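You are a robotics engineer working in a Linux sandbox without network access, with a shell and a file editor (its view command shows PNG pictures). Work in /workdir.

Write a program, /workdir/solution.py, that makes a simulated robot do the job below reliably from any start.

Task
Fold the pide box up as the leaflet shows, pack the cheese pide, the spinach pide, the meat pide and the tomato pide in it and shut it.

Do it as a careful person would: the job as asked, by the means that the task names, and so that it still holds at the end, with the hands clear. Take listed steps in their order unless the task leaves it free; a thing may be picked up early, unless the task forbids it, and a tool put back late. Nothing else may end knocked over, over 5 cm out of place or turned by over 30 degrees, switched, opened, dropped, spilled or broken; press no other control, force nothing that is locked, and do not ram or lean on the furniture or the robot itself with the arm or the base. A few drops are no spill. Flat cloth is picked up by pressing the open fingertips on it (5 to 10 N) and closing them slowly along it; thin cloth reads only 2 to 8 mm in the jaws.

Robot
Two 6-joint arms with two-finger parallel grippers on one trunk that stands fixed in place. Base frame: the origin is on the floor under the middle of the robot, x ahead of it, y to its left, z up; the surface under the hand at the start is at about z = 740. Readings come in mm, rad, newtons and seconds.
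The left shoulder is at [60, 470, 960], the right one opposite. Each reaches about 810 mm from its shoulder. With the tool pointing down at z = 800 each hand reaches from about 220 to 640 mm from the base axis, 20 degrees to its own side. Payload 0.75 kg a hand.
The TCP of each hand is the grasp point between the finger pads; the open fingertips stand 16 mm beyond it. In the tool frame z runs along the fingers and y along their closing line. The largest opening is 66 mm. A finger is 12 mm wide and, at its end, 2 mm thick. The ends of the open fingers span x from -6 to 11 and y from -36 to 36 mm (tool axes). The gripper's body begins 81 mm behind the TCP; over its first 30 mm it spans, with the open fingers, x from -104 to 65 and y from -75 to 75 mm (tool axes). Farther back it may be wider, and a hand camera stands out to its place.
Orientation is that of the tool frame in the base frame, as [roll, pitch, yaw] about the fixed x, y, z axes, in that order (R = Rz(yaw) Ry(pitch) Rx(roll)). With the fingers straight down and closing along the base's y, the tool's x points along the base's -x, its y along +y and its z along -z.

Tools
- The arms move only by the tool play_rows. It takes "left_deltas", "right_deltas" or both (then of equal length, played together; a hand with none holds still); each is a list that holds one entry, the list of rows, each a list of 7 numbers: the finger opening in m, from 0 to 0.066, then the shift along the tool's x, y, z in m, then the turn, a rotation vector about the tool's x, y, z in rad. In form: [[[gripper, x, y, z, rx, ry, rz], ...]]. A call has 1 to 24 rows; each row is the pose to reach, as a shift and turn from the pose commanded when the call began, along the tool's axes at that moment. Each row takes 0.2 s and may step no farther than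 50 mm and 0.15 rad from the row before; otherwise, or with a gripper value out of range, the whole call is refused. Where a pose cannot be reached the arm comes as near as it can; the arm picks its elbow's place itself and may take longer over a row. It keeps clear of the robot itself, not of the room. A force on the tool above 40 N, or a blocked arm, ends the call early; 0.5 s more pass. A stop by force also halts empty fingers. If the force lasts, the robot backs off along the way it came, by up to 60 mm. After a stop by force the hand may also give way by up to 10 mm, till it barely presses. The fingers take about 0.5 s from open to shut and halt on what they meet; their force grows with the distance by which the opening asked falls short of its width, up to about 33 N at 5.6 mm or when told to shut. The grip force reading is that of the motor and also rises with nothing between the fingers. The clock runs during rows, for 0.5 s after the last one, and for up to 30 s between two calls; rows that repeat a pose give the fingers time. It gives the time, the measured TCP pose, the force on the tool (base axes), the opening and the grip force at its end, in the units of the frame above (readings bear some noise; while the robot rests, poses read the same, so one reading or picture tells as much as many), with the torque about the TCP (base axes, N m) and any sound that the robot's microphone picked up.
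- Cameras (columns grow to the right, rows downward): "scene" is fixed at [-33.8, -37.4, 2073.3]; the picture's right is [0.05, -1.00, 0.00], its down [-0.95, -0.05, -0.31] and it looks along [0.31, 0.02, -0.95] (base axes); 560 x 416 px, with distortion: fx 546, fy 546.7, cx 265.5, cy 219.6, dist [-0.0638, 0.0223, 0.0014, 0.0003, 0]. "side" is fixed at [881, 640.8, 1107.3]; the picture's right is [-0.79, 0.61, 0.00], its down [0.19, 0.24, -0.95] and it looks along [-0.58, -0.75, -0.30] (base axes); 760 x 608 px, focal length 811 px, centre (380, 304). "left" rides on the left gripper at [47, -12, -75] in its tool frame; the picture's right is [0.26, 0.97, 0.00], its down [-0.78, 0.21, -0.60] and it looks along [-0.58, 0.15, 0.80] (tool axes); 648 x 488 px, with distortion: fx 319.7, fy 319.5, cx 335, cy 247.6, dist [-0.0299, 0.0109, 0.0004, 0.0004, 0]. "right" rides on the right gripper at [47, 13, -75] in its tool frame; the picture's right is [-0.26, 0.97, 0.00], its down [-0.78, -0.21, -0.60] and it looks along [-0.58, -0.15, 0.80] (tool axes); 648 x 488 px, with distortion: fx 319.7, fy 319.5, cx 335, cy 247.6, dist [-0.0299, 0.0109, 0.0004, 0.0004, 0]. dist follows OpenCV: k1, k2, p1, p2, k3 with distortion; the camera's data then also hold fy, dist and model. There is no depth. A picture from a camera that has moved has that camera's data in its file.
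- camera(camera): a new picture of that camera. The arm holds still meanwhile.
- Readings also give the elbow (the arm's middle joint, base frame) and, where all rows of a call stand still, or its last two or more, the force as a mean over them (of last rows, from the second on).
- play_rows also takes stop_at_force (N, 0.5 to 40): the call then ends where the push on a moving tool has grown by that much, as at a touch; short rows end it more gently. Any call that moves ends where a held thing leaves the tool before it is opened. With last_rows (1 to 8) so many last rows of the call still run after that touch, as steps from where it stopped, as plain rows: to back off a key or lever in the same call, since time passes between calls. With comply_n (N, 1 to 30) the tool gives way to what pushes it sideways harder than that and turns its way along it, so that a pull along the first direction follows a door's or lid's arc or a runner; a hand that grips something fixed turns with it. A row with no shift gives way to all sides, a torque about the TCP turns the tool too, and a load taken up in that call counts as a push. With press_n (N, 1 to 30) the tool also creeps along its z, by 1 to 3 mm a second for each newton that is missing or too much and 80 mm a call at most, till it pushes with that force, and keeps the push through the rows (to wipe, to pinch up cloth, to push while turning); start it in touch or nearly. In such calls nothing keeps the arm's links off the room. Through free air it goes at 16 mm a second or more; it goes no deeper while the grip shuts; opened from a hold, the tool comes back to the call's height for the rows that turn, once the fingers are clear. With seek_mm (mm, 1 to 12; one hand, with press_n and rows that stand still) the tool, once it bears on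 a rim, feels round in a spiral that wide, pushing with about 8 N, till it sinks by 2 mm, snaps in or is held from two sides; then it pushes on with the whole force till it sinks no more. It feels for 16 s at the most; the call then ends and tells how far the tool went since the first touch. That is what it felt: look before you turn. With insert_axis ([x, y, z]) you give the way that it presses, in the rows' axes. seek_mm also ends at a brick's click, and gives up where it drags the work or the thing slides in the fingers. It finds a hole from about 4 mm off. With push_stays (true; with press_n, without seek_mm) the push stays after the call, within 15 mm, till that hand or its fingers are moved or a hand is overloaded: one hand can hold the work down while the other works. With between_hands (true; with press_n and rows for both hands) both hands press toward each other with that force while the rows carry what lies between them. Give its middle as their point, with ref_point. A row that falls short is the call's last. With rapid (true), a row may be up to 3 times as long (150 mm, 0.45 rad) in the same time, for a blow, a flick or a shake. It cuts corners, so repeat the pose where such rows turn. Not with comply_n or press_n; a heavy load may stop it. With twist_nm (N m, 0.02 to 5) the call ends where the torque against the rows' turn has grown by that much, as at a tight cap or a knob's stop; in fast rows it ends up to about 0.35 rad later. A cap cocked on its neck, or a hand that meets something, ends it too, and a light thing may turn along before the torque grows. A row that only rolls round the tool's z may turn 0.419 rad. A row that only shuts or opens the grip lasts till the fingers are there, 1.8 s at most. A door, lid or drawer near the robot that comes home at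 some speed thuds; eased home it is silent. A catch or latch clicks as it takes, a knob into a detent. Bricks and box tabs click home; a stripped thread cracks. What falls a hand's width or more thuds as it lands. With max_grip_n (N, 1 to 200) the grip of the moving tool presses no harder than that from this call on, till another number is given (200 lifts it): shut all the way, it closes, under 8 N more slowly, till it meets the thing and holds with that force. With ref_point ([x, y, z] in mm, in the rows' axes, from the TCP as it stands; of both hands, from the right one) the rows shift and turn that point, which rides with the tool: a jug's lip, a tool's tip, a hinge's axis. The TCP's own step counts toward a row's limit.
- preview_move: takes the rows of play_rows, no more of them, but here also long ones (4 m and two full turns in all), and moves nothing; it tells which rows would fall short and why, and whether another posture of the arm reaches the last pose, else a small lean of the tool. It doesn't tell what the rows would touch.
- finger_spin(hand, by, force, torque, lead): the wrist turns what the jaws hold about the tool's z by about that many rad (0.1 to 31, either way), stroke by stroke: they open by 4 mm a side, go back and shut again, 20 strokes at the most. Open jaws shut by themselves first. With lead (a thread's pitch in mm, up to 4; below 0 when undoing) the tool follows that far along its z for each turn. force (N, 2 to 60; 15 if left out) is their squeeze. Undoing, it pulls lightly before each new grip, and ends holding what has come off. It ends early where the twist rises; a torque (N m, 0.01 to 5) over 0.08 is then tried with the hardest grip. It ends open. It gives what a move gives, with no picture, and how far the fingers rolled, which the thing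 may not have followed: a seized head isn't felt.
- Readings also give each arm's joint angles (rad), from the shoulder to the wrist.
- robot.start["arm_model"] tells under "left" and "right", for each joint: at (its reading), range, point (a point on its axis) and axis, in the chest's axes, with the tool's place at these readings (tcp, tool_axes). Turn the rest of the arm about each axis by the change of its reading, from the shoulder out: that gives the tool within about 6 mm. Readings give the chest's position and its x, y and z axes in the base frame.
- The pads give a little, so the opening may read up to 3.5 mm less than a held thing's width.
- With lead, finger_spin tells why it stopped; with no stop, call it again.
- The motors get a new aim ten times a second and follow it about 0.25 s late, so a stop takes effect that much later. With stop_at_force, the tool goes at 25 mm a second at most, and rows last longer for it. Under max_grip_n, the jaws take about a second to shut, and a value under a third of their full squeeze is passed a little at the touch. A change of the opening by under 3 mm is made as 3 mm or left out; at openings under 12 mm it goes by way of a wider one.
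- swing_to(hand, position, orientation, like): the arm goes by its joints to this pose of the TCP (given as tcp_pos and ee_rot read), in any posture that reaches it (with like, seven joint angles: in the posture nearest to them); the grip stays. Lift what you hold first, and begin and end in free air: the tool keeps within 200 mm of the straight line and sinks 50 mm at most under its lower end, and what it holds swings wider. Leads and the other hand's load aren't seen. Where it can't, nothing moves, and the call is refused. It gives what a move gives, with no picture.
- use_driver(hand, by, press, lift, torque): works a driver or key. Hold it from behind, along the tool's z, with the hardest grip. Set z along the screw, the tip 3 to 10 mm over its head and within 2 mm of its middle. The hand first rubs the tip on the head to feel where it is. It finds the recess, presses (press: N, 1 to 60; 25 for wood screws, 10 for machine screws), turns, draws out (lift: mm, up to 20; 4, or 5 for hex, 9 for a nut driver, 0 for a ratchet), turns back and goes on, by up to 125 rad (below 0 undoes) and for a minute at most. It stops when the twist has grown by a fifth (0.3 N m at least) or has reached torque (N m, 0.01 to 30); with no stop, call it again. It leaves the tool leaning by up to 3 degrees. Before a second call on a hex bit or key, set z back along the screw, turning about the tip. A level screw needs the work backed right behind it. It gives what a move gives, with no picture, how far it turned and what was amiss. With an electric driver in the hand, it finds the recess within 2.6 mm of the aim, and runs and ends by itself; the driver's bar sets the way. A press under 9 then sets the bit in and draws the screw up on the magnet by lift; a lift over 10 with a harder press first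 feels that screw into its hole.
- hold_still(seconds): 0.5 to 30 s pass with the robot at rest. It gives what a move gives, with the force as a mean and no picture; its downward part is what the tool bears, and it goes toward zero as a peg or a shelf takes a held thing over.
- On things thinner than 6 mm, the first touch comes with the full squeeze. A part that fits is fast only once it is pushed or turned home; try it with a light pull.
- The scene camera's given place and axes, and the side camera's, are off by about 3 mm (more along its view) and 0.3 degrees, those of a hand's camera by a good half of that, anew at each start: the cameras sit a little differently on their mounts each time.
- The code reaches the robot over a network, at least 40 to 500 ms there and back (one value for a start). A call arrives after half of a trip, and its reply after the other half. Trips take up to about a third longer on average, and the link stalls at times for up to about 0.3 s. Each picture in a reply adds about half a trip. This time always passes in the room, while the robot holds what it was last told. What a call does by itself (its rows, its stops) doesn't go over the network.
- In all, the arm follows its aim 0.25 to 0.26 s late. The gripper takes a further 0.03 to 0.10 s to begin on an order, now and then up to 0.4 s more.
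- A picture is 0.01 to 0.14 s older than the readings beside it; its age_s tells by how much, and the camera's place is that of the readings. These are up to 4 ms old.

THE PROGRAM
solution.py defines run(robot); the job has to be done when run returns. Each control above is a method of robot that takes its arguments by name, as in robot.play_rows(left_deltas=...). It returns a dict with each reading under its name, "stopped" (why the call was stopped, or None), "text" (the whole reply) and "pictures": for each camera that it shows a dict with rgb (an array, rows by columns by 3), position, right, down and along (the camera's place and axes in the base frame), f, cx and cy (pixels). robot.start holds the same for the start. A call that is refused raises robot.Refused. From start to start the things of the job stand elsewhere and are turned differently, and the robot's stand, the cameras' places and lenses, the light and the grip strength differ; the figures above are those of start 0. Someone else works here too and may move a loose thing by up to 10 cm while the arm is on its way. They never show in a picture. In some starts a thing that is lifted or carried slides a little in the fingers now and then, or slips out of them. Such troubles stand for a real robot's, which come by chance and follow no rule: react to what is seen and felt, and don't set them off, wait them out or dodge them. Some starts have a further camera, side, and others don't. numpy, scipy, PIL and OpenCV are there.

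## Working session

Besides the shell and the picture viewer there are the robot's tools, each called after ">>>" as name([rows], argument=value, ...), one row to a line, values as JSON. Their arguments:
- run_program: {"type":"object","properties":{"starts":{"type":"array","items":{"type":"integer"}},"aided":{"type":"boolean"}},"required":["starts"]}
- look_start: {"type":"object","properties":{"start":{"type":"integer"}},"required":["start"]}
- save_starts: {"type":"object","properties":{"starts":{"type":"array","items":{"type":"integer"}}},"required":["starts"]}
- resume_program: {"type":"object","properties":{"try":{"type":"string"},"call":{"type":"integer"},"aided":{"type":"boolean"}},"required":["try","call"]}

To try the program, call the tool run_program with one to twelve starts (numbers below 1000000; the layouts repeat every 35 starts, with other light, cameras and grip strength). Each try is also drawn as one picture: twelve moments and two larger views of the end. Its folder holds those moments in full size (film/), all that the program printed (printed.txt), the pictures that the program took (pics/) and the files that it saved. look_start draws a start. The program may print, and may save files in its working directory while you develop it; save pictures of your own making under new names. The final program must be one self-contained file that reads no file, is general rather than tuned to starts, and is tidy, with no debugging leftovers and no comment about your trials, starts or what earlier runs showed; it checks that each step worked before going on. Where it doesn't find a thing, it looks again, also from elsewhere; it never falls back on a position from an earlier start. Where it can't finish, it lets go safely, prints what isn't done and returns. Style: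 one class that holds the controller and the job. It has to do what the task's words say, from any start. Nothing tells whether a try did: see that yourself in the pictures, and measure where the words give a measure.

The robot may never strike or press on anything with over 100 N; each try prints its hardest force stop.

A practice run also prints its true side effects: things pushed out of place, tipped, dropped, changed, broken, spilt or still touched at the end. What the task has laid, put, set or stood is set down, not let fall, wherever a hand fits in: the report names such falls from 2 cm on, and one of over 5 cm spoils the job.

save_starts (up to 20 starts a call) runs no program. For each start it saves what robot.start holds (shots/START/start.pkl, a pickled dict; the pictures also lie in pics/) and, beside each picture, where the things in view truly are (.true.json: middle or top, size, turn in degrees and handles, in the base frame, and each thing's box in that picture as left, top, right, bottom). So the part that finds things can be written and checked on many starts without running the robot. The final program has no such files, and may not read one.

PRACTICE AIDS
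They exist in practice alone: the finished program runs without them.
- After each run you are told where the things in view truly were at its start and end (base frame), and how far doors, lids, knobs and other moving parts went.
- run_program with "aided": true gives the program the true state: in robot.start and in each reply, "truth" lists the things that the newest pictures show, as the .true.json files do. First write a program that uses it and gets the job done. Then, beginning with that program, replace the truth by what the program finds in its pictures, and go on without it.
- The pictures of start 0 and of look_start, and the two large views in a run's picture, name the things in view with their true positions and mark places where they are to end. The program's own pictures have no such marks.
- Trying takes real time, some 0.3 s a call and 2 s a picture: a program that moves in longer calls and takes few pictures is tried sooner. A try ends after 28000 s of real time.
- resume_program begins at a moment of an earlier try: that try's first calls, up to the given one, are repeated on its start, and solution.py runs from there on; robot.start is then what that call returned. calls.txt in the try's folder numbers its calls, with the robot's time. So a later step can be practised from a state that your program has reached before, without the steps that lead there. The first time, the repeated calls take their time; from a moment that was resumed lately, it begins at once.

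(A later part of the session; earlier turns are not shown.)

```bash
cd /workdir/dev2; sed -n 1,300p job.py
```

```text
from geo import *


class Job:
    def __init__(self, robot):
        self.robot, self.reply = robot, robot.start
        self.start_arms()
        self.start_estimate()

    # Looking

    def picture(self, camera):
        reply = self.robot.camera(camera=camera)
        self.log_picture(camera, reply)  #dev
        return self.prepare(camera, reply['pictures'][camera])

    def absorb(self, picture, reach=0, span=10):
        """Takes a picture into the estimate if the blank shows in it within reach of where it is expected."""
        start = self.sweep(picture, reach, reach / 5) if reach else self.state
        state, doubt, found, missed = self.fit(picture, start, span)
        good = found.sum() >= 15 and missed.sum() < 0.2 * found.sum()
        self.log_fit(picture, state, doubt, found, missed, good)  #dev
        if good:
            self.state, self.doubt = state, doubt
        return good

    def look(self, camera, reach=0, span=10):
        return self.absorb(self.picture(camera), reach, span)

    def loosen(self, shift, spin):
        """Allows for the blank having slid by about so many mm and degrees."""
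        self.doubt[BOX, BOX] += np.diag(vec(shift, shift, spin) ** 2)

    def find_blank(self):
        self.forget(BOX, (100, 100, 30), (330, -30, 8))
        return self.absorb(self.prepare('scene', self.reply['pictures']['scene']), 170, 7)

    def calibrate(self):
        """Shows the blank to both hand cameras from several sides, to find where the hands truly are."""
        pictures = [self.prepare(hand, self.reply['pictures'][hand]) for hand in HANDS]
        centre = self.state[BOX][1]
        for x, aside, height, tilt, lean, roll in SURVEY:
            poses = {hand: (vec(x, k * max(k * centre + 120 + k * 60, 50) + k * aside, TABLE + height),
                            tilted(-k * tilt, lean, k * roll), 66) for hand, k in zip(HANDS, (1, -1))}
            self.play({hand: self.arc(hand, poses[hand]) for hand in HANDS}, free=True)
            pictures += [self.picture(hand) for hand in HANDS]
        for first in range(2):
            self.sight_fingers(pictures[first::2])
        doubt = self.doubt.copy()
        for reach in (90, 0):
            self.doubt = doubt.copy()
            for picture in pictures[2:]:
                self.absorb(picture, reach, 15)

    # Moving and holding the blank

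    def shove(self, goal):
        """Slides the blank to a place and turn under a fingertip of each hand."""
        spots, fingers = {'left': vec(20, 215, CARD), 'right': vec(20, -110, CARD)}, {'left': 1, 'right': -1}

        def pressing(hand, height=0, push=(0, 0, 0)):
            return self.waypoint(spots[hand] + height * UP, tilted(-20 * fingers[hand]), 66, fingers[hand], push)
        self.play({hand: self.arc(hand, pressing(hand, 70)) for hand in HANDS}, free=True)
        for hand in HANDS:
            self.look(hand)
        self.play({hand: self.line(hand, [pressing(hand, 8)], 20) for hand in HANDS}, free=True)
        self.play({hand: self.line(hand, [pressing(hand, 0, -8 * UP)], 4) for hand in HANDS})
        for _ in range(4):
            start, miss = self.state[BOX].copy(), goal - self.state[BOX]
            if np.abs(miss * (1, 1, 3)).max() < 4:
                break
            spots = {hand: self.fingertip(hand, fingers[hand]) for hand in HANDS}
            shift = vec(*miss[:2], 0) @ about('z', start[2])
            for hand in HANDS: self.status(hand, fingers[hand], 'pressing')  #dev
            waypoints = {hand: [] for hand in HANDS}
            for t in steps(0, 1, 8 / np.linalg.norm(miss * (1, 1, 3))):
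                self.state[BOX] = start + t * miss
                for hand in HANDS:
                    drag = unit((shift + np.radians(miss[2]) * np.cross(UP, spots[hand])) * (1, 1, 0))
                    waypoints[hand].append(pressing(hand, 0, 4 * drag - 8 * UP))
            self.play({hand: self.line(hand, waypoints[hand]) for hand in HANDS})
            for hand in HANDS: self.status(hand, fingers[hand], 'dragged')  #dev
            self.loosen(12, 4)
            self.look('scene', 30, 5)
            for hand in HANDS:
                self.look(hand)
        self.play({hand: self.withdrawal(hand, 70) for hand in HANDS}, free=True)
        self.loosen(2, 1)

    def hold(self, hand, x, y, tool, force=14):
        """Presses the blank to the table with the closed fingertips."""
        tip = vec(x, y, CARD + 1)
        self.fly(hand, self.waypoint(tip + 75 * UP, tool, 0))
        self.move(hand, [self.waypoint(tip + 10 * UP, tool, 0)], 20, free=True)
        self.move(hand, [self.waypoint(tip, tool, 0, push=-force * UP)], 4)
        self.status(hand, 0, 'holds')  #dev

    # Getting hold of a panel that lies flat

    def prise(self, hand, panel, x, lean, peak=42):
        """Nips a flat panel between its edge and the card behind its crease, and bends it up far enough to stay off the table."""
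        crease, way, edge = extent(panel)
        opening, drop = abs(edge - crease) + 2.5, 5 * abs(cos_sin(lean)[1])

        def outer(beyond, height, push=(0, 0, 0)):
            return self.waypoint((x, edge + way * beyond, drop + height), tilted(-6.5 * way, lean), opening, way, push)
        self.fly(hand, outer(7, 70))
        self.look(hand)
        self.move(hand, [outer(7, 25)], 20, free=True)
        self.look(hand)
        self.settle(hand, outer(7, 9))
        self.move(hand, [outer(7, 0, (0, 0, -5))], 4)
        self.status(hand, way, 'on table')  #dev
        self.move(hand, [outer(-2, 0, (0, -5 * way, -4))], 3)
        self.status(hand, way, 'at edge')  #dev
        slip = self.fingertip(hand, way) - (x, edge, drop)
        heel = vec(x, crease - 2.5 * way, CARD)

        def nip(angle, squeeze=5):
            chord = spot(panel, {panel: angle}, x, edge, -0.5) - heel
            tool = tilted(way * np.degrees(np.arctan2(chord[2], way * chord[1])), lean)
            position, tool, span, load = self.waypoint(heel + slip + drop * UP, tool, np.linalg.norm(chord), -way, -18 * UP)
            return position, tool, span - squeeze, load
        self.move(hand, [nip(0, 0), nip(0)], spin=3)
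        self.status(hand, -way, 'squeezed')  #dev
        self.move(hand, [nip(angle) for angle in steps(0, peak, 4)])
        self.status(hand, -way, 'peak')  #dev
        rest = sprung(peak)
        self.move(hand, [nip(angle) for angle in steps(peak, rest + 3, 5)] + [nip(rest, squeeze) for squeeze in (1, -4)])
        self.lift(hand, 25, 66)
        self.loosen(4, 2)
        self.expect(panel, rest)

    def scoop(self, hand, panel, x, lean, tilt=35, pinch=True):
        """Slips a finger under a raised edge and closes the jaws on the panel as it lifts it. Gives the depth of the hold."""
        _, way, edge = extent(panel)
        tool, height = tilted(-way * tilt, lean), spot(panel, self.folds(), x, edge, -CARD / 2)[2]
        rest = min(range(60), key=lambda angle: abs(spot(panel, bent(panel, angle), x, edge, -CARD / 2)[2] - height))
        depth = min(14, (height - 2.5 - 5 * abs(cos_sin(lean)[1])) / -tool[2, 2])

        def under(angle, opening, back=0):
            tip = spot(panel, bent(panel, angle), x, edge, -CARD / 2) + depth * tool[:, 2] + vec(0, way * back, 0)
            return self.waypoint(tip, tool, opening, way)

        def room(angle):
            cos, sin = cos_sin(angle + tilt)
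            return (depth * cos + 3) / sin + 7
        position, *others = under(rest, 45, 12)
        self.move(hand, [(position + (depth + 22) * UP, *others)], free=True)
        self.move(hand, [(position, *others)], 10, free=True)
        self.status(hand, way, 'before edge')  #dev
        self.move(hand, [under(rest, 42)] + [under(angle, room(angle)) for angle in steps(rest, 90 - tilt, 7)], 8)
        if pinch:
            self.move(hand, [(*under(90 - tilt, CARD)[:2], 0, np.zeros(6))], rest=1)
        self.status(hand, 0, 'pinched')  #dev
        return depth

    # The folds

    def fold_side(self, side):
        """Raises a side wall by its front ear, creases it past upright, and turns the ear in."""
        hand, wall, ear = 'right', named(side, 'side'), named(side, 'front ear')
        inward, upright = (20, 84) if side == NEAR else (8, 90)
        self.shove(WORK_PLACE[side])
        self.mark('shoved ' + wall)  #dev
        self.hold('left', -52 * side, 28, tilted(-32))
        self.prise(hand, ear, 131 * side, -side * inward)
        self.look(hand)
        self.mark('prised ' + wall)  #dev
        depth = self.scoop(hand, ear, 136 * side, -side * inward, 35)
        grip = side * (136 - 6 * cos_sin(inward)[1]), extent(ear)[2] + depth - 6

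        def held(raised, turned, swung=upright, opening=0, pull=0, back=0):
            folds = {wall: raised, ear: turned}
            axes, (cos, sin) = placed(ear, folds)[1], cos_sin(swung)
            tool = aligned(axes[:, 2], axes @ vec(side * sin, -cos, 0))
            push = pull * placed(wall, {wall: raised + 0.7 * turned})[1][:, 2]
            return self.waypoint(spot(ear, folds, *grip) + (6 - back) * tool[:, 2], tool, opening, push=push)
        self.move(hand, [held(angle, 55, np.interp(angle, (0, 85), (-inward, upright)), pull=5) for angle in steps(0, 85, 5)],
                  max_grip_n=16)
        self.status(hand, 0, 'wall 85'); self.peek(hand)  #dev
        self.move(hand, [held(93 - angle / 7, angle) for angle in steps(55, 0, 7)] + [held(angle, min(0, 2 * (137 - angle))) for angle in steps(93, 148, 5)],
                  max_grip_n=200)
        self.wait(10)
        self.status(hand, 0, 'wall 140'); self.peek(hand)  #dev
        self.move(hand, [held(angle, min(0, 2 * (137 - angle))) for angle in steps(148, 90, 6)]
                  + [held(max(86, 90 - angle / 8), angle) for angle in steps(0, 158, 8)], spin=8.3)
        self.status(hand, 0, 'ear 150'); self.peek(hand)  #dev
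        self.move(hand, [held(np.interp(angle, (88, 120), (91, 86)), angle) for angle in steps(158, 88, 8)]
                  + [held(91, 88, opening=16, back=back) for back in (0, 0, 60)], spin=8.3)
        self.expect(wall, 87, 6)
        self.expect(ear, 84, 10)
        self.loosen(3, 1.5)
        self.lift('left', 70, 66)
        for camera in HANDS:
            self.look(camera, span=15)
        self.mark('folded ' + wall)  #dev

    def fold_front(self, skip=False):
        """Creases the front wall and its inner wall."""
        hand, panel, x = 'right', 'inner wall', 28
        edge = extent(panel)[2]
        if not skip:
            self.hold('left', -10, 70, tilted(-45), 22)
            self.prise(hand, panel, x, 0, 48)
            self.look(hand)
        self.mark('prised front')  #dev
        depth = self.scoop(hand, panel, x, 0, 35)

        def held(wall, hem, strain=0, opening=0, back=0):
            tool = tilted(90 - wall - hem)
            return self.waypoint(spot(panel, hemmed(wall, hem), x, edge + depth) - back * tool[:, 2], tool, opening,
                                 push=strain * (9 * tool[:, 1] + 5 * tool[:, 2]))
        self.move(hand, [held(34 - 8 * t, 21 + 89 * t, min(1, 3 * t) * 0.7) for t in steps(0, 1, 0.09)])
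        self.status(hand, 0, 'hemmed'); self.peek(hand)  #dev
        self.move(hand, [held(wall, 136 - wall) for wall in steps(26, 82, 7)], rest=3)
        self.status(hand, 0, 'raised'); self.peek(hand)  #dev
        self.move(hand, [held(wall, 54) for wall in steps(82, 38, 7)] + [held(38, 54, 0, 14, back) for back in (0, 0, depth + 25)])
        self.peek(hand)  #dev
        self.mark('raised front')  #dev

    def roll_front(self):
        """Stands the front wall up with one finger and rolls its inner wall over the ears with the other."""
        hand, panel, x = 'right', 'inner wall', 28
        edge = extent(panel)[2]

        def raising(wall, back=0, height=0):
            folds, tool = {'front wall': wall}, tilted(np.interp(wall, (40, 80), (50, 66)))
            return self.waypoint(spot('front wall', folds, x, -122, -CARD / 2) - back * tool[:, 2] + height * UP, tool, 66, -1,
                                 placed('front wall', folds)[1][:, 2] * np.interp(wall, (30, 80), (0, 6)))

        def rolling(hem):
            folds = hemmed(89, hem)
            tip = spot(panel, folds, x, edge + 7, -CARD / 2)
            span = tip[1:] - (-88.5, np.interp(hem, (55, 95, 125, 180), (38, 29, 19, 15)))
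            tilt = min(np.degrees(np.arctan2(span[1], span[0])), 0.7 * (178 - hem))
            push = placed(panel, folds)[1][:, 2] * np.interp(hem, (50, 100, 130, 170), (0, 6, 5, 0))
            return self.waypoint(tip, tilted(tilt), span[0] / cos_sin(tilt)[0] - np.interp(hem, (90, 150), (0, 2)), 1,
                                 push + vec(0, np.interp(hem, (50, 100, 130, 170), (5, 5, 7, 3)), 0))
        self.move(hand, [raising(14, 70, 35), raising(14, 70)], 25, free=True)
        self.move(hand, [raising(14)] + [raising(wall) for wall in steps(14, 88, 8)], 15)
        self.status(hand, -1, 'wall up'); self.peek(hand)  #dev
        for a, b in ((40, 90), (90, 120), (120, 140), (140, 160), (160, 176)):
            self.move(hand, [rolling(hem) for hem in steps(a, b, 6)], 15)
            self.status(hand, 1, f'hem {b}'); self.peek(hand)  #dev
        position, tool, _, load = rolling(180)
        self.move(hand, [(position, tool, 0, load)], rest=2)
        for _ in range(4):
            self.status(hand, 1, 'squeezed'); self.peek(hand)  #dev
            if self.opening(hand) < 11:
                break
            self.wait(3)
        self.mark('squeezed front')  #dev

    def seat_tabs(self):
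        """Presses on the top of the pinched front wall till its tabs click into their slots."""
        self.move('right', [(*self.pose('right'), 0, np.zeros(6))], rest=1, max_grip_n=10)
        self.lift('left', 45)
        tool, self.clicked = tilted(-70, 5), False
        self.move('left', [self.waypoint((-75, y, z), tool, 0) for y, z in ((-20, 75), (-91, 63))], free=True)
        self.move('left', [self.waypoint((-75, -91, 53.5), tool, 0, push=-30 * UP)], 4)
        position, axes = self.pose('right')
        self.move('right', [(position, axes, 0, np.r_[-22 * UP, 0, 0, 0])])
        for _ in range(5):
            self.status('right', 1, 'pulling')  #dev
            self.status('left', 0, 'pressing'); self.peek('right')  #dev
            if self.clicked:
                break
            self.wait(3)
        self.move('right', [(*self.pose('right'), opening, np.zeros(6)) for opening in (0, 0, 24)], max_grip_n=200)
        self.lift('right', 70, 66)
        self.wait(6)
        self.status('left', 0, 'seated'); self.peek('right')  #dev
        self.lift('left', 70, 66)
        for crease in ('front wall', 'wall top', 'inner wall', 'near side', 'far side', 'near front ear', 'far front ear'):
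            self.expect(crease, 89.5, 1)
        self.loosen(4, 2)
        for camera in HANDS:
            self.look(camera, span=15)
        self.mark('seated')  #dev

    def drag(self, goal):
        """Takes the tray by its front wall and slides it to a place and turn. The right hand keeps its hold."""
        def astride(height, opening, push=(0, 0, 0)):
            return self.waypoint((20, -83, height), DOWN, opening, push=push)
        self.fly('left', self.waypoint((0, 200, 150), tilted(-20), 66))
        self.fly('right', astride(110, 66))
        self.look('right')
        self.move('right', [astride(66, 40), astride(26, 40)], 20, free=True)
        self.move('right', [astride(26, 0)], rest=1)
        self.status('right', 0, 'has front wall')  #dev
        start, miss, waypoints = self.state[BOX].copy(), goal - self.state[BOX], []
        for t in steps(0, 1, 12 / max(12, np.linalg.norm(miss * (1, 1, 4)))):
            self.state[BOX] = start + t * miss
            waypoints.append(astride(26, 0))
        self.move('right', waypoints + [astride(26, 0, -5 * UP)])
        self.status('right', 0, 'dragged')  #dev
        self.loosen(4, 2)

    def fold_back_ear(self, side):
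```

```bash
cd /workdir/dev2; sed -n 301,600p job.py
```

```text
        """Takes a back ear from above and turns it into the tray."""
        hand, ear = 'left', named(side, 'back ear')

        def held(angle, opening=0, height=0):
            folds = {**self.folds(), ear: angle}
            tool = about('y', -side * np.interp(angle, (10, 55), (20, 0))) @ aligned(-placed(ear, folds)[1][:, 2], UP)
            return self.waypoint(spot(ear, folds, 138 * side, 121) - height * tool[:, 2], tool, opening)
        self.fly(hand, held(0, 66, 90))
        self.look(hand, 20, 15)
        self.move(hand, [held(0, 40, 35), held(0, 40)], 20, free=True)
        self.move(hand, [held(angle, 13) for angle in steps(-8, 56, 8)] + [held(56)], spin=8.3, rest=1)
        self.status(hand, 0, 'has ear')  #dev
        self.move(hand, [held(angle) for angle in steps(56, 160, 8)], spin=8.3, rest=3)
        self.status(hand, 0, 'ear peak'); self.peek(hand)  #dev
        self.move(hand, [held(angle) for angle in steps(160, 88, 8)] + [held(88, 16, height) for height in (0, 0, 60)], spin=8.3)
        self.expect(ear, 86, 8)
        self.loosen(2, 1)
        self.lift(hand, 40, 66)
        self.look(hand, span=15)
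        self.mark('folded ' + ear)  #dev

    def let_go(self, hand, height=70):
        self.move(hand, [(*self.pose(hand), opening, np.zeros(6)) for opening in (0, 0, 24, 24)])
        self.lift(hand, height, 66)

    def raise_lid(self):
        """Lifts the lid by its flap till the back wall stands against the ears, and lets it sink back."""
        hand, x = 'left', 0
        self.fly(hand, self.waypoint((0, 300, 130), tilted(-15), 66))
        self.let_go('right')
        self.look('right')
        self.hold('right', 0, 0, tilted(18))
        self.prise(hand, 'flap', x, 0)
        self.look(hand)
        self.mark('prised flap')  #dev
        depth = self.scoop(hand, 'flap', x, 0, pinch=False)

        def behind(angle, back=0):
            tool = tilted(np.interp(angle, (37, 62), (-35, -10)))
            tip = spot('flap', {'back wall': angle, 'flap': 18}, x, extent('flap')[2] - depth, -CARD / 2)
            return self.waypoint(tip - back * tool[:, 2], tool, 50, 1)
        self.peek(hand)  #dev
        self.move(hand, [behind(angle) for angle in steps(37, 98, 5)], 20)
        self.status(hand, 1, 'lid up'); self.peek(hand)  #dev
        self.wait(10)
        self.peek(hand)  #dev
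        self.move(hand, [behind(angle) for angle in steps(98, 36, 5)] + [behind(36, 60)], 20)
        self.expect('back wall', 41, 8)
        self.expect('lid', 0, 4)
        self.lift(hand, 20, 66)
        self.look(hand, span=32)
        self.look('scene')
        self.mark('raised lid')  #dev

    def lid_slope(self):
        return self.folds()['back wall'] + 0.75 * self.folds()['lid']

    def fold_wing(self, side):
        """Takes a wing of the open lid by its front corner and turns it in."""
        hand, wing = 'left', named(side, 'wing')
        lid, slope = self.folds()['lid'], self.lid_slope()

        def folds(raised, turned=0):
            flex = lid + np.clip((raised - slope) / 5, 0, 6)
            return {'back wall': raised - 0.75 * flex, 'lid': flex, wing: turned}

        def held(raised, turned, swung, opening=0, back=0):
            axes, (cos, sin) = placed(wing, folds(raised, turned))[1], cos_sin(swung)
            tool = aligned(-side * axes[:, 2], axes @ vec(side * sin, cos, 0))
            return self.waypoint(spot(wing, folds(raised, turned), 135 * side, 266) + (6 - back) * tool[:, 2], tool, opening)

        def under(raised, opening, back=0):
            tool = self.box_frame()[1].T @ held(64, 0, -10)[1]
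            edge = spot(wing, folds(raised), 135 * side, 280, -CARD / 2)
            return self.waypoint(edge + (20 - back) * tool[:, 2], tool, opening, side)
        self.fly(hand, under(slope - 5, 66, 75))
        self.look(hand)
        slope = self.lid_slope()
        self.move(hand, [under(slope - 5, 66)], 20, free=True)
        self.move(hand, [under(raised, np.interp(raised, (slope, 64), (50, 16))) for raised in steps(slope - 5, 64, 5)]
                  + [held(64, 0, -10)] * 2, 20, max_grip_n=16)
        self.status(hand, 0, 'has wing'); self.peek(hand)  #dev
        self.move(hand, [held(64 - turned / 15, turned, np.interp(turned, (0, 136), (-10, 55))) for turned in steps(0, 136, 8)], spin=8.3)
        self.status(hand, 0, 'wing 120'); self.peek(hand)  #dev
        self.move(hand, [held(55, turned, 55) for turned in steps(136, 156, 6)], max_grip_n=200)
        self.status(hand, 0, 'wing peak'); self.peek(hand)  #dev
        self.wait(10)
        self.status(hand, 0, 'wing peak'); self.peek(hand)  #dev
        self.move(hand, [held(np.interp(turned, (88, 156), (slope + 4, 55)), turned, 55) for turned in steps(156, 88, 8)]
                  + [held(slope + 4, 88, 55, 18, back) for back in (0, 0, 60)], 25, 8.3)
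        self.expect(wing, 85, 8)
        self.expect('back wall', slope, 6)
        self.expect('lid', lid, 3)
        self.loosen(2, 1)
        self.lift(hand, 30, 66)
        self.look(hand, span=22)
        self.mark('folded ' + wing)  #dev

    def fold_flap(self):
        """Pinches the flap of the open lid and creases it."""
        hand, lid, slope = 'left', self.folds()['lid'], self.lid_slope()

        def held(raised, turned, opening=0, back=0):
            folds, tool = {'back wall': raised - 0.75 * lid, 'lid': lid, 'flap': turned}, tilted(raised + lid / 4 + turned - 90)
            return self.waypoint(spot('flap', folds, 0, extent('flap')[2] - 19) - back * tool[:, 2], tool, opening)
        self.fly(hand, held(slope, 18, 66, 75))
        self.look(hand)
        slope = self.lid_slope()
        self.move(hand, [held(slope, 18, 66)], 20, free=True)
        self.move(hand, [held(slope, 18)], rest=1)
        self.status(hand, 0, 'has flap')  #dev
        self.move(hand, [held(slope + t * (28 - slope), 18 + 92 * t) for t in steps(0, 1, 0.08)], rest=2)
        self.status(hand, 0, 'flap peak'); self.peek(hand)  #dev
        self.move(hand, [held(28 + t * (slope - 28), 110 - 55 * t) for t in steps(0, 1, 0.15)]
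                  + [held(slope, 55, 30, back) for back in (0, 0, 50)])
        self.expect('flap', 55, 8)
        self.expect('back wall', slope, 6)
        self.expect('lid', lid, 3)
        self.loosen(2, 1)
        self.lift(hand, 30, 66)
        self.look(hand, span=22)
        self.lift('right', 90, 66)
        self.look('right')
        self.mark('folded flap')  #dev

    def shut_lid(self):
        """Pushes the lid over from behind, tucks its flap in behind the front wall and presses it home."""
        slope, finger = self.lid_slope(), tilted(55)

        def folds(angle, flap=0):
            wall = min(89, angle - np.clip((angle - slope) / 5, 0, 10))
            return {'back wall': wall, 'lid': angle - wall, 'flap': flap}

        def behind(angle, back=0, press=0):
            reach = np.interp(angle, (66, 88, 98, 112, 135), (147, 110, 70, 52, 48))
            tip = spot('lid', folds(angle), 0, extent('lid')[0] + reach, -CARD / 2)
            tilt = np.interp(angle, (88, 112, 150), (-60, -48, -30))
            push = placed('lid', folds(angle))[1][:, 2] * (np.interp(angle, (slope, 90), (0, 200)) / reach + press)
            opening = np.interp(angle, (130, 158, 170), (60, 53, 55))
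            return self.waypoint(tip - back * tilted(tilt)[:, 2], tilted(tilt), opening, -1,
                                 push - vec(0, np.interp(angle, (90, 110), (0, 2)), 0))

        def tucking(angle, flap, off=0):
            normal = placed('flap', folds(angle, flap))[1][:, 2]
            return self.waypoint(spot('flap', folds(angle, flap), 0, extent('flap')[0] + 24, -CARD / 2 - off), finger, 0,
                                 push=normal * np.interp(flap, (55, 105), (0, 7)) * (off == 0))
        self.fly('right', self.waypoint((0, -110, 100), finger, 0))
        self.move('right', [self.waypoint((0, -82, 64), finger, 0)], 20, free=True)
        self.move('right', [self.waypoint((0, -82, 52), finger, 0, push=-14 * UP)], 4)
        self.status('right', 0, 'on wall')  #dev
        position, *others = behind(slope - 8, 45)
        self.fly('left', (position + 70 * UP, *others))
        self.move('left', [behind(slope - 8, 45), behind(slope - 8)], 25, free=True)
        for a, b in ((slope - 8, 98), (98, 125), (125, 142), (142, 158)):
            self.move('left', [behind(angle) for angle in steps(a, b, 4)], 15)
            self.status('left', -1, f'lid {b}'); self.peek()  #dev
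        self.mark('lid down')  #dev
        self.move('right', [self.waypoint((0, y, z), finger, 0) for y, z in ((-82, 54), (-95, 60), (-125, 66), (-125, 112))]
                  + [tucking(158, 52, 10)], 20)
        self.move('right', [tucking(158, flap) for flap in steps(46, 110, 6)], 8)
        self.status('right', 0, 'flap pushed'); self.peek()  #dev
        angles = steps(158, 171, 1.5)
        self.play({'left': self.line('left', [behind(angle) for angle in angles]),
                   'right': self.line('right', [tucking(angle, np.interp(angle, (165, 171), (110, 100))) for angle in angles])})
        self.status('right', 0, 'flap in'); self.status('left', -1, 'flap in'); self.peek()  #dev
        self.move('right', [self.waypoint((0, y, z), finger, 0) for y, z in ((-100, 66), (-100, 100))]
                  + [self.waypoint((0, -62, 95), tilted(30), 0)], 20)
        self.peek()  #dev
        self.move('right', [self.waypoint((0, -62, 75), tilted(30), 0), self.waypoint((0, -64, 52), tilted(30), 0, push=-12 * UP)], 5)
        self.status('right', 0, 'pressed'); self.peek()  #dev
        self.wait(10)
        self.lift('left', 70, 66)
        self.lift('right', 70, 66)
        self.peek()  #dev
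        self.wait(10)
        self.peek()  #dev
        self.mark('shut')  #dev

    # The pides. Their places are x, y and the turn of their length away from y.

    def park(self, *hands):
        self.play({hand: self.arc(hand, PARKED[hand]) for hand in hands}, free=True)

    def in_tray(self, place):
        """A pide's place in the box's frame."""
        origin, axes = self.box_frame()
        return vec(*((vec(*place[:2], TABLE) - origin) @ axes)[:2], (place[2] - self.state[BOX][2] + 90) % 180 - 90)

    def sight_pide(self, picture, kind, middle, half, floor, least):
        likeness, place = self.spot_pide(picture, kind, middle, half, floor)
        self.log_pide(picture, kind, likeness, place, floor)  #dev
        return place if likeness > least else None

    def grip_for(self, place, floor):
        """The hand that reaches a pide most squarely, its axes and fingertips' place in the pide's frame, and their tilt."""
        axes, cramped = about('z', place[2]), np.interp(self.in_tray(place)[0], (185, 215), (-10, 0))
        for effort in np.linspace(0, 2, 21):
            tilt, skew, incline = (np.interp(effort, (0, 1, 2), angles) for angles in ((20, 34, 36), (0, 0, 26), (cramped, cramped, 17)))
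            tip = vec(0, 0, 2.5 + 5 * cos_sin(tilt)[1] + 24 * abs(cos_sin(incline)[1]))
            tools = {hand: about('z', -k * skew) @ about('y', -incline) @ tilted(k * tilt, 0, 90 * k) for hand, k in SIGN.items()}
            spans = {hand: np.linalg.norm(vec(*place[:2], floor) + tip - axes @ tool @ (TIP + WRIST * UP) - SHOULDER[hand])
                     for hand, tool in tools.items()}
            hand = min(spans, key=spans.get)
            if spans[hand] < REACH:
                break
        self.note('   grip', hand, tilt, skew, incline, spans[hand])  #dev
        return hand, tools[hand], tip, tilt

    def pick(self, kind, place, floor):
        """Takes a pide gently across its middle and lifts it."""
        hand, tool, tip, tilt = self.grip_for(place, floor)

        def over(back, opening, aside=0, height=0):
            axes = about('z', place[2])
            return vec(*place[:2], floor + height) + axes @ (tip - tool @ (TIP + vec(-aside, 0, back))), axes @ tool, opening, np.zeros(6)
        self.fly(hand, over(110, 66, 20, 30))
        for back, half in ((70, (110, 110)), (25, (15, 15))):
            picture = self.picture(hand)
            self.sight_pide(picture, kind, place, half, floor - 12, 0.4)  #dev
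            place = self.sight_pide(picture, kind, place, half, floor, 0.4)
            self.move(hand, [over(back, 66, back / 4)], free=True)
        self.sight_pide(self.picture(hand), kind, place, half, floor, 0.4)  #dev
        self.settle(hand, over(6, 66))
        self.move(hand, [over(0, 58)], 5)
        self.status(hand, 0, 'at pide')  #dev
        self.move(hand, [over(0, 0)], rest=3, max_grip_n=4.5)
        self.status(hand, 0, 'has pide'); self.note(self.reply[hand + '_grasp_force'])  #dev
        self.move(hand, [over(0, 0, 0, 15), over(25, 0, 0, 45)], 12, carrying=True)
        self.status(hand, 0, 'lifted'); self.peek(hand); self.note(self.seen.get(kind + ' pide'))  #dev
        return hand, tool, tip, tilt

    def put(self, hand, tool, tip, tilt, x):
        """Carries the pide in a hand round the lid and sets it down in the tray."""
        tool = about('x', -SIGN[hand] * (tilt - 20)) @ tool
        start, clear = self.fingertip(hand), 68 + 62 * cos_sin(tilt - 20)[1]

        def above(x, y, height, opening=0, back=0):
            return self.waypoint(vec(x, y, height) + tip - back * tool[:, 2], tool, opening)
        way = [above(max(start[0] - 40, 175), start[1], clear), above(150, min(start[1], 45), clear), above(x, 4, clear)]
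        self.move(hand, way, 25, carrying=True)
        self.status(hand, 0, 'over tray'); self.pides()  #dev
        self.move(hand, [above(x, 4, 30)], 12, carrying=True)
        self.move(hand, [above(x, 4, CARD + 1)], 5)
        self.status(hand, 0, 'set down'); self.pides()  #dev
        opening = self.opening(hand) + 9
        self.move(hand, [above(x, 4, CARD + 1, opening, back) for back in (0, 0, 0, 35)] + [above(x, 4, CARD + 1, 66, 115)], 15,
                  max_grip_n=200)

    def nudge(self, place, x):
        """Slides a pide sideways along the tray's floor with two fingertips."""
        start, way = self.in_tray(place), np.sign(x - self.in_tray(place)[0])
        lead = way * (26 if way > 0 else 24)

        def beside(x, height, opening=50):
            return self.waypoint((x - lead, start[1], height), DOWN, opening)
        clear = start[0] - way * (7 + 28 * abs(cos_sin(start[2])[1]))
        self.fly('right', beside(clear, 90))
        self.move('right', [beside(clear, CARD + 5)], 15, free=True)
        self.move('right', [beside(x, CARD + 5)], 6)
        self.status('right', 0, 'nudged')  #dev
        self.move('right', [beside(x - way * 5, CARD + 6), beside(x - way * 5, 110, 66)], 20, free=True)

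    def pack(self, kind, drop, slot):
        self.park(*HANDS)
        scene = self.picture('scene')
        self.absorb(scene)
        place = self.sight_pide(scene, kind, (500, 0), (260, 480), BOARD, 0.3)
        hand, *grip = self.pick(kind, place, BOARD)
        self.put(hand, *grip, drop)
        picture = self.picture(hand)
        self.absorb(picture)
        place = self.sight_pide(picture, kind, self.state[BOX], (100, 60), TABLE + CARD, 0.3)
        self.pides()  #dev
        if abs(self.in_tray(place)[0] - slot) > 8:
            if hand == 'left':
                self.park(hand)
            self.nudge(place, slot)
            self.pides()  #dev
        self.mark('packed ' + kind)  #dev
```

```bash
cd /workdir/dev2; cat dev.py dry.py probe.py o.sh mont.py
```

```text
"""Development harness: logging, marks, dry runs."""
import pickle, copy, time, os, traceback
from geo import *
from arms import Arms
from eyes import Eyes
from job import Job
np.set_printoptions(precision=1,suppress=True,linewidth=220)
TRUE={n:'pide box '+n.replace('near','left').replace('far','right').replace('wing','lid wing').replace('flap','lid flap') for n in CREASES}
SHORT={n:''.join(w[0] for w in n.split()) for n in CREASES}|{'front wall':'FW','wall top':'WT','inner wall':'IW','back wall':'BW','lid':'LID','flap':'FLAP'}
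def true_box(seen):
    folds={n:seen[t]['now'] for n,t in TRUE.items() if t in seen}
    P=[(spot(n,folds,*(PANELS[n][3].min(0)+PANELS[n][3].max(0))/2)[:2],seen[t]['centre'][:2]) for n,t in TRUE.items() if t in seen and (PANELS[n][0]=='base' or PANELS[n][0] in folds) and 'wing' not in n and 'inner' not in n]
    if 'pide box' in seen: P.append(((0,0),seen['pide box']['centre'][:2]))
    if len(P)<4: return (vec(*seen['pide box']['centre'][:2],seen['pide box']['yaw']) if 'pide box' in seen else None),folds
    A,B=(np.array(x,float) for x in zip(*P)); H=(A-A.mean(0)).T@(B-B.mean(0)); y=np.degrees(np.arctan2(H[0,1]-H[1,0],H[0,0]+H[1,1]))
    return vec(*(B.mean(0)-about('z',y)[:2,:2]@A.mean(0)),y),folds
class Dev(Job,Arms,Eyes):
    KEEP=('robot','out','marks','pics','debug','moves')
    def __init__(s,robot,resume=None):
        s.out=open('out.txt','w',buffering=1); s.marks={}; s.pics=[]; s.moves=[]; s.n=0; s.seen={}; s.flags={}; s.robot=robot
        if resume:
            s.__dict__.update(pickle.load(open(f'/workdir/runs/{resume[0]}/marks.pkl','rb'))[resume[1]])
            s.__dict__.setdefault('cast',{c:np.zeros(2) for c in MOUNT})
        else: Job.__init__(s,robot)
    def note(s,*a): print(f'[{s.n} {s.reply["time_s"]:.0f}s]',*a,file=s.out)
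    def log_call(s):
        s.n+=1; r=s.reply
        extra=[l for l in r['text'].split('\n') if not l.split(':')[0] in r and 'allow a turn' not in l and 'stops so far' not in l]
        extra+=[f'{k}: {v}' for k,v in r.items() if 'sound' in k or 'heard' in k or 'click' in str(v)[:80]]
        if extra or r['stopped']: s.note('   !!',r['stopped'],extra)
    def log_picture(s,camera,reply):
        s.n+=1; s.seen={t['name']:t for t in (reply.get('truth') or [])}
        s.pics.append(dict(camera=camera,n=s.n,picture=reply['pictures'][camera],seen=s.seen,vars=s.snapshot()))
    def log_move(s,h,moved,free):
        s.moves.append(dict(n=s.n,hand=h,aim=s.aim[h].copy(),q=s.joints(h),trend=s.trend[h].copy(),trim=s.trim[h].copy(),moved=moved,free=free,load=s.load[h].copy(),cmd=inverse(h,*s.command[h]),wrench=np.r_[s.reply[h+'_wrist_force'],s.reply[h+'_torque']]))
    SKIP=()
    def brief(s,f): return ' '.join(f'{SHORT[n]}{a:.0f}' for n,a in f.items() if abs(a)>1.5 and SHORT[n] not in s.SKIP)
    def truth(s):
        box,folds=true_box(s.seen); return box,s.brief(folds)
    def log_fit(s,p,state,doubt,found,missed,good):
        box,folds=s.truth(); c=p['camera']; d=''
        if c in HANDS:
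            def rel(st): P,R=forward(c,p['joints']+s.error(c,st)); o,B=s.box_frame(st); return B.T@(P+R@TIP-o)
            d=f'tip {rel(state)} moved {rel(state)-rel(s.state)}'
        s.note('  see',c,'ok' if good else 'BAD',f'{found.sum()}/{missed.sum()}',d,'box',state[BOX],'' if box is None else f'err {state[BOX]-box}',s.brief(s.folds(state)),'| true',folds)
        px,f,m,_=s.debug; im=p['rgb'].copy()
        for u,ff,mm in zip(px,f,m): cv2.circle(im,tuple(np.rint(u).astype(int)),2,(0,0,255) if ff else (255,0,0) if mm else (255,255,0),-1)
        cv2.imwrite(f'fit_{s.n:03d}_{c}.jpg',im[:,:,::-1])
    def peek(s,camera='scene'):
        s.log_picture(camera,s.robot.camera(camera=camera)); b=s.seen.get('pide box'); s.note('  peek',camera,*s.truth(),b and b['tilt'] or '')
    def log_pide(s,p,kind,likeness,place,floor):
        t=s.seen.get(kind+' pide'); e=''
        if t: e=place-vec(*t['centre'][:2],t['yaw']-90); e[2]=(e[2]+90)%180-90
        s.note('  pide',kind,p['camera'],f'{likeness:.2f} floor {floor:.0f}',place,'in box',s.in_tray(place),'err',e,t and (t['foot_top_z'],t['tilt']))
    def pides(s,camera='scene'):
        s.log_picture(camera,s.robot.camera(camera=camera)); b,_=true_box(s.seen)
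        for k in FILLINGS:
            t=s.seen.get(k+' pide')
            if t and b is not None and abs(t['centre'][0]-b[0])<130: s.note('   true',k,(vec(*t['centre'])-(*b[:2],TABLE))@about('z',b[2]),'yaw',round((t['yaw']-b[2])%180-90),'tilt',t['tilt'],'box',b)
    def status(s,h,f=0,tag=''):
        (p,R),(g,G),B=s.pose(h),s.goal(h),s.box_frame()[1]
        s.note(tag,h,'tip',s.fingertip(h,f),'err',(p-g)@B,'rot',np.degrees(rotvec(R@G.T))@B,'F',s.force(h),'gap',s.opening(h))
    def check(s,h,q,g):
        a=s.aim[h]; bad=[]
        if min(q[2],a[2])<.72: bad.append(f'reach {q[2]:.2f}')
        if abs(a[3])>2.8 or abs(a[5])>2.9 or not .25<a[4]<2.1 or a[1]>1.2: bad.append(f'joints {np.round(a,2).tolist()}')
        P,R=s.goal(h)
        G=np.array([[x*(1-t)+X*t,y*(g/2+2+20*t),16-62*t] for t in np.linspace(0,1,8) for x,X in ((-1,-27),(10,21)) for y in (-1,1)]+[[x,y,z] for x in (-104,-55) for y in (-22,22) for z in (-98,-135)]+[[x,y,z] for x in (45,65) for y in (-24,24) for z in (-76,-95)]+[[x,y,z] for x in (-30,14) for y in (-max(52,42+g/2),max(52,42+g/2)) for z in (-70,-105)]+[[5,y*(g/2+40),-45] for y in (-1,1)])@R.T+P
        d=np.hypot(np.clip(G[:,0]-178,0,None),np.clip(G[:,2]-838,0,None)).min()
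        if d<10: bad.append(f'stand {d:.0f}')
        if G[32:,2].min()<752: bad.append(f'table {G[32:,2].min()-740:.0f}')
        def balls(k):
            P,R=s.goal(k); return [(P+R@c,r) for c,r in gripper_balls(s.asked[k])]+[(P-R[:,2]*z,r) for z,r in ((115,38),(150,45),(200,52))]
        d=min(np.linalg.norm(c-C)-r-R for c,r in balls('left') for C,R in balls('right'))
        if d<15: bad.append(f'hands {d:.0f}')
        for b in bad:
            k=(s.n,h,b.split()[0])
            if k not in s.flags: s.flags[k]=b; s.note('   CHECK',h,b,'line',[f.lineno for f in traceback.extract_stack() if f.filename.endswith('job.py')])
    def snapshot(s): return copy.deepcopy({k:v for k,v in s.__dict__.items() if k not in s.KEEP and k!='reply'}|{'reply':{k:v for k,v in s.reply.items() if k!='pictures'}})
    def mark(s,name='end'): s.marks[name]=s.snapshot(); s.note('MARK',name,s.n)
    def dump(s):
        s.mark(); pickle.dump(s.moves,open('moves.pkl','wb')); pickle.dump(s.pics,open('pics.pkl','wb')); pickle.dump(s.marks,open('marks.pkl','wb'))
"""Runs solution.py against an ideal robot, to catch unreachable poses and typos."""
import sys,runpy,os,pickle
sys.path[:0]=['/workdir/dev2','/workdir/dev']; import dev,util; from geo import *
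os.makedirs('/tmp/dry',exist_ok=True); os.chdir('/tmp/dry'); D=dev.Dev
S=int(sys.argv[1]) if len(sys.argv)>1 else 25
def send(s,rows,options):
    for h in rows[0]:
        s.command[h]=rows[-1][h][:2]; q=s.aim[h]; P,R=forward(h,q); j=q*JOINT_SIGN[h]
        s.reply.update({h+'_joint angles':[j[0],j[1],0,*j[2:]],h+'_tcp_pos':P,h+'_ee_rot':Rotation.from_matrix(R).as_euler('xyz'),h+'_finger_gap':max(s.asked[h],2.5)})
    D.last=s; s.n+=1; s.reply['time_s']+=.9+.2*len(rows)
def find(s): c,y=util.boxpose(util.truth(S)); s.state[BOX]=[*c,y]; return True
D.send=send; D.find_blank=find; D.picture=lambda s,c:{'camera':c}; D.absorb=lambda s,*a,**k:True; D.sight_fingers=D.peek=D.status=D.learn=lambda *a,**k:None
def sight(s,p,kind,middle,half,floor,least):
    t=util.truth(S)[kind+' pide']
    return vec(*s.state[BOX]) if floor==TABLE+CARD else vec(*t['centre'][:2],t['yaw']%180-90)
D.sight_pide=sight; D.pides=lambda *a:None
D.dump=lambda s:print('time',s.reply['time_s'],'calls',s.n)
class Rb:
    def hold_still(s,seconds): return D.last.reply
    start=pickle.load(open(f'/workdir/shots/{S}/start.pkl','rb'))
try: runpy.run_path('/workdir/solution.py')['run'](Rb())
finally: os.system('grep -E "CHECK|MARK|grip" out.txt')
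import sys; sys.path.insert(0,'/workdir/dev2')
from geo import *
np.set_printoptions(precision=2,suppress=True,linewidth=200)
def way(box,tip,tool,opening=0,finger=0):
    B=about('z',box[2]); T=B@tool
    return vec(box[0],box[1],TABLE)+B@vec(*tip)-T@(TIP+vec(0,finger*opening/2,0)),T,opening
def balls(P,R,g): return [(P+R@c,r) for c,r in gripper_balls(g)]+[(P-R[:,2]*z,r) for z,r in ((115,38),(150,45),(200,52))]
def clear(a,b): return min(np.linalg.norm(c-C)-r-R for c,r in balls(*a) for C,R in balls(*b))
def hull(P,R,g): return np.array([[x*(1-t)+X*t,y*(g/2+2+20*t),16-62*t] for t in np.linspace(0,1,8) for x,X in ((-1,-27),(10,21)) for y in (-1,1)]+[[x,y,z] for x in (-104,-55) for y in (-22,22) for z in (-98,-135)]+[[x,y,z] for x in (45,65) for y in (-24,24) for z in (-76,-95)]+[[x,y,z] for x in (-30,14) for y in (-max(52,42+g/2),max(52,42+g/2)) for z in (-70,-105)]+[[5,y*(g/2+40),-45] for y in (-1,1)])@R.T+P
def stand(w):
    G=hull(*w); return np.hypot(np.clip(G[:,0]-178,0,None),np.clip(G[:,2]-838,0,None)).min()
def low(w): return hull(*w)[32:,2].min()-TABLE
def show(h,w,other=None): return f'{inverse(h,*w[:2])} stand {stand(w):.0f} low {low(w):.0f}'+('' if other is None else f' hands {clear(w,other):.0f}')
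#!/bin/bash
# o.sh START [pattern]: the last run's log
d=$(ls -d /workdir/runs/*_start$1 | tail -1); echo $d; grep -E "${2:-.}" $d/out.txt | sed "s/  */ /g; s/\[ /[/g; s/'//g; s/; the commanded pose is now the measured one//" | cut -c1-${3:-190}
import sys,glob,cv2,numpy as np
d=sys.argv[1]; ns=sys.argv[2].split(','); cols=int(sys.argv[3]) if len(sys.argv)>3 else 3; w=int(sys.argv[4]) if len(sys.argv)>4 else 520
ims=[]
for n in ns:
    f=glob.glob(f'{d}/fit_{int(n):03d}_*.jpg') or [x for x in glob.glob(f'{d}/pics/*.png') if int(x.split('/')[-1].split('_')[0])==int(n)]
    for x in f[:1]:
        im=cv2.resize(cv2.imread(x),(w,w*3//4),interpolation=cv2.INTER_AREA)
        if x[:-4].endswith('t'): im=im[::-1,::-1].copy()
        cv2.putText(im,x.split('/')[-1][:-4],(4,16),0,.5,(0,255,255),1); ims.append(im)
while len(ims)%cols: ims.append(ims[0]*0)
cv2.imwrite('/tmp/v.png',np.vstack([np.hstack(ims[i:i+cols]) for i in range(0,len(ims),cols)]))
```

>>> resume_program(try="054_start25", call=258, aided=true)

```text
start 25: the program crashed; ended at 594 s after 59 calls; force stops 0; side effects: none; picture: runs/055_start25/film.png
truly, at the start (base frame, mm): pide box middle [354.0, -22.0, 741.0], turned 13.0 degrees; cheese pide middle [562.0, -204.0, 763.0], turned 90.0 degrees; pide box inside top [353.0, -21.0, 743.0], turned 13.0 degrees; spinach pide middle [569.0, -50.0, 762.0], turned 85.0 degrees; meat pide middle [576.0, 103.0, 762.0], turned 89.0 degrees; tomato pide middle [584.0, 257.0, 763.0], turned 84.0 degrees; pide box wall top middle [385.0, -157.0, 741.0], turned to -0.0 degrees (shut 90.0, open 0.0); pide box inner wall middle [392.0, -183.0, 741.0], turned to -0.0 degrees (shut 90.0, open 0.0); pide box front wall middle [379.0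, -130.0, 741.0], turned to -0.0 degrees (shut 90.0, open 0.0); pide box left front ear middle [248.0, -163.0, 741.0], turned to -0.0 degrees (shut 90.0, open 0.0); pide box right front ear middle [511.0, -101.0, 741.0], turned to -0.0 degrees (shut 90.0, open 0.0); pide box left side middle [222.0, -53.0, 741.0], turned to 0.0 degrees (shut 90.0, open 0.0); pide box back wall middle [328.0, 86.0, 741.0], turned to -0.0 degrees (shut 90.0, open 0.0); pide box right side middle [486.0, 9.0, 741.0], turned to 0.0 degrees (shut 90.0, open 0.0); pide box lid middle [304.0, 188.0, 741.0], turned to 0.0 degrees (shut 90.0, open 0.0); pide box right back ear middle [460.0, 116.0, 741.0], turned to 0.0 degrees (shut 90.0, open 0.0)
truly, at the end (base frame, mm): pide box middle [334.0, -14.0, 741.0], turned 2.0 degrees; cheese pide middle [409.0, -6.0, 754.0], turned 94.0 degrees; pide box inside top [333.0, -12.0, 743.0], turned 2.0 degrees; spinach pide middle [261.0, -9.0, 753.0], turned 93.0 degrees; meat pide middle [576.0, 103.0, 762.0], turned 89.0 degrees; tomato pide middle [584.0, 257.0, 763.0], turned 84.0 degrees; pide box right lid wing middle [436.0, 170.0, 838.0], turned to 83.1 degrees (shut 90.0, open 0.0); pide board middle [573.0, 26.0, 746.0], turned 87.0 degrees; pide box right back ear middle [415.0, 75.0, 766.0], turned to 84.4 degrees (shut 90.0, open 0.0); pide box right side middle [445.0, -10.0, 766.0], turned to 88.9 degrees (shut 90.0, open 0.0); leaflet middle [734.0, 0.0, 873.0], turned -90.0 degrees; pide box lid middle [327.0, 175.0, 821.0], turned to -0.5 degrees (shut 90.0, open 0.0); pide box back wall middle [330.0, 92.0, 756.0], turned to 38.1 degrees (shut 90.0, open 0.0); pide box lid flap middle [324.0, 238.0, 890.0], turned to 57.6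 degrees (shut 90.0, open 0.0); pide box left back ear middle [245.0, 68.0, 766.0], turned to 85.2 degrees (shut 90.0, open 0.0); pide box left lid wing middle [218.0, 162.0, 838.0], turned to 83.1 degrees (shut 90.0, open 0.0)
truly, parts that move: pide box wall top turns from 90 (shut) to 0 (open) degrees: -0 at the start, -0 to 79.2 on the way, 79.2 at the end; pide box inner wall turns from 90 (shut) to 0 (open) degrees: -0 at the start, -0 to 99.8 on the way, 99.8 at the end; pide box front wall turns from 90 (shut) to 0 (open) degrees: -0 at the start, -0 to 89.5 on the way, 89.5 at the end; pide box left front ear turns from 90 (shut) to 0 (open) degrees: -0 at the start, -0 to 89.6 on the way, 89.6 at the end; pide box right front ear turns from 90 (shut) to 0 (open) degrees: -0 at the start, -0 to -0 on the way, -0 at the end; pide box left side turns from 90 (shut) to 0 (open) degrees: 0 at the start, 0 to 88.9 on the way, 88.9 at the end; pide box back wall turns from 90 (shut) to 0 (open) degrees: -0 at the start, -0 to 40.8 on the way, 38.1 at the end; pide box right side turns from 90 (shut) to 0 (open) degrees: 0 at the start, 0 to 88.9 on the way, 88.9 at the end
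Traceback (most recent call last):
  File "solution.py", line 7, in run
    for kind,drop,slot in zip(FILLINGS,(30,-10,-5,-21),(76,-76,33,-21)): a.pack(kind,drop,slot)
                                                                         ~~~~~~^^^^^^^^^^^^^^^^
  File "/workdir/dev2/job.py", line 568, in pack
    hand, *grip = self.pick(kind, place, BOARD)
                  ~~~~~~~~~^^^^^^^^^^^^^^^^^^^^
  File "/workdir/dev2/job.py", line 521, in pick
    self.move(hand, [over(back, 66, back / 4)], free=True)
                     ~~~~^^^^^^^^^^^^^^^^^^^^
  File "/workdir/dev2/job.py", line 514, in over
    axes = about('z', place[2])
                      ~~~~~^^^
TypeError: 'NoneType' object is not subscriptable
```

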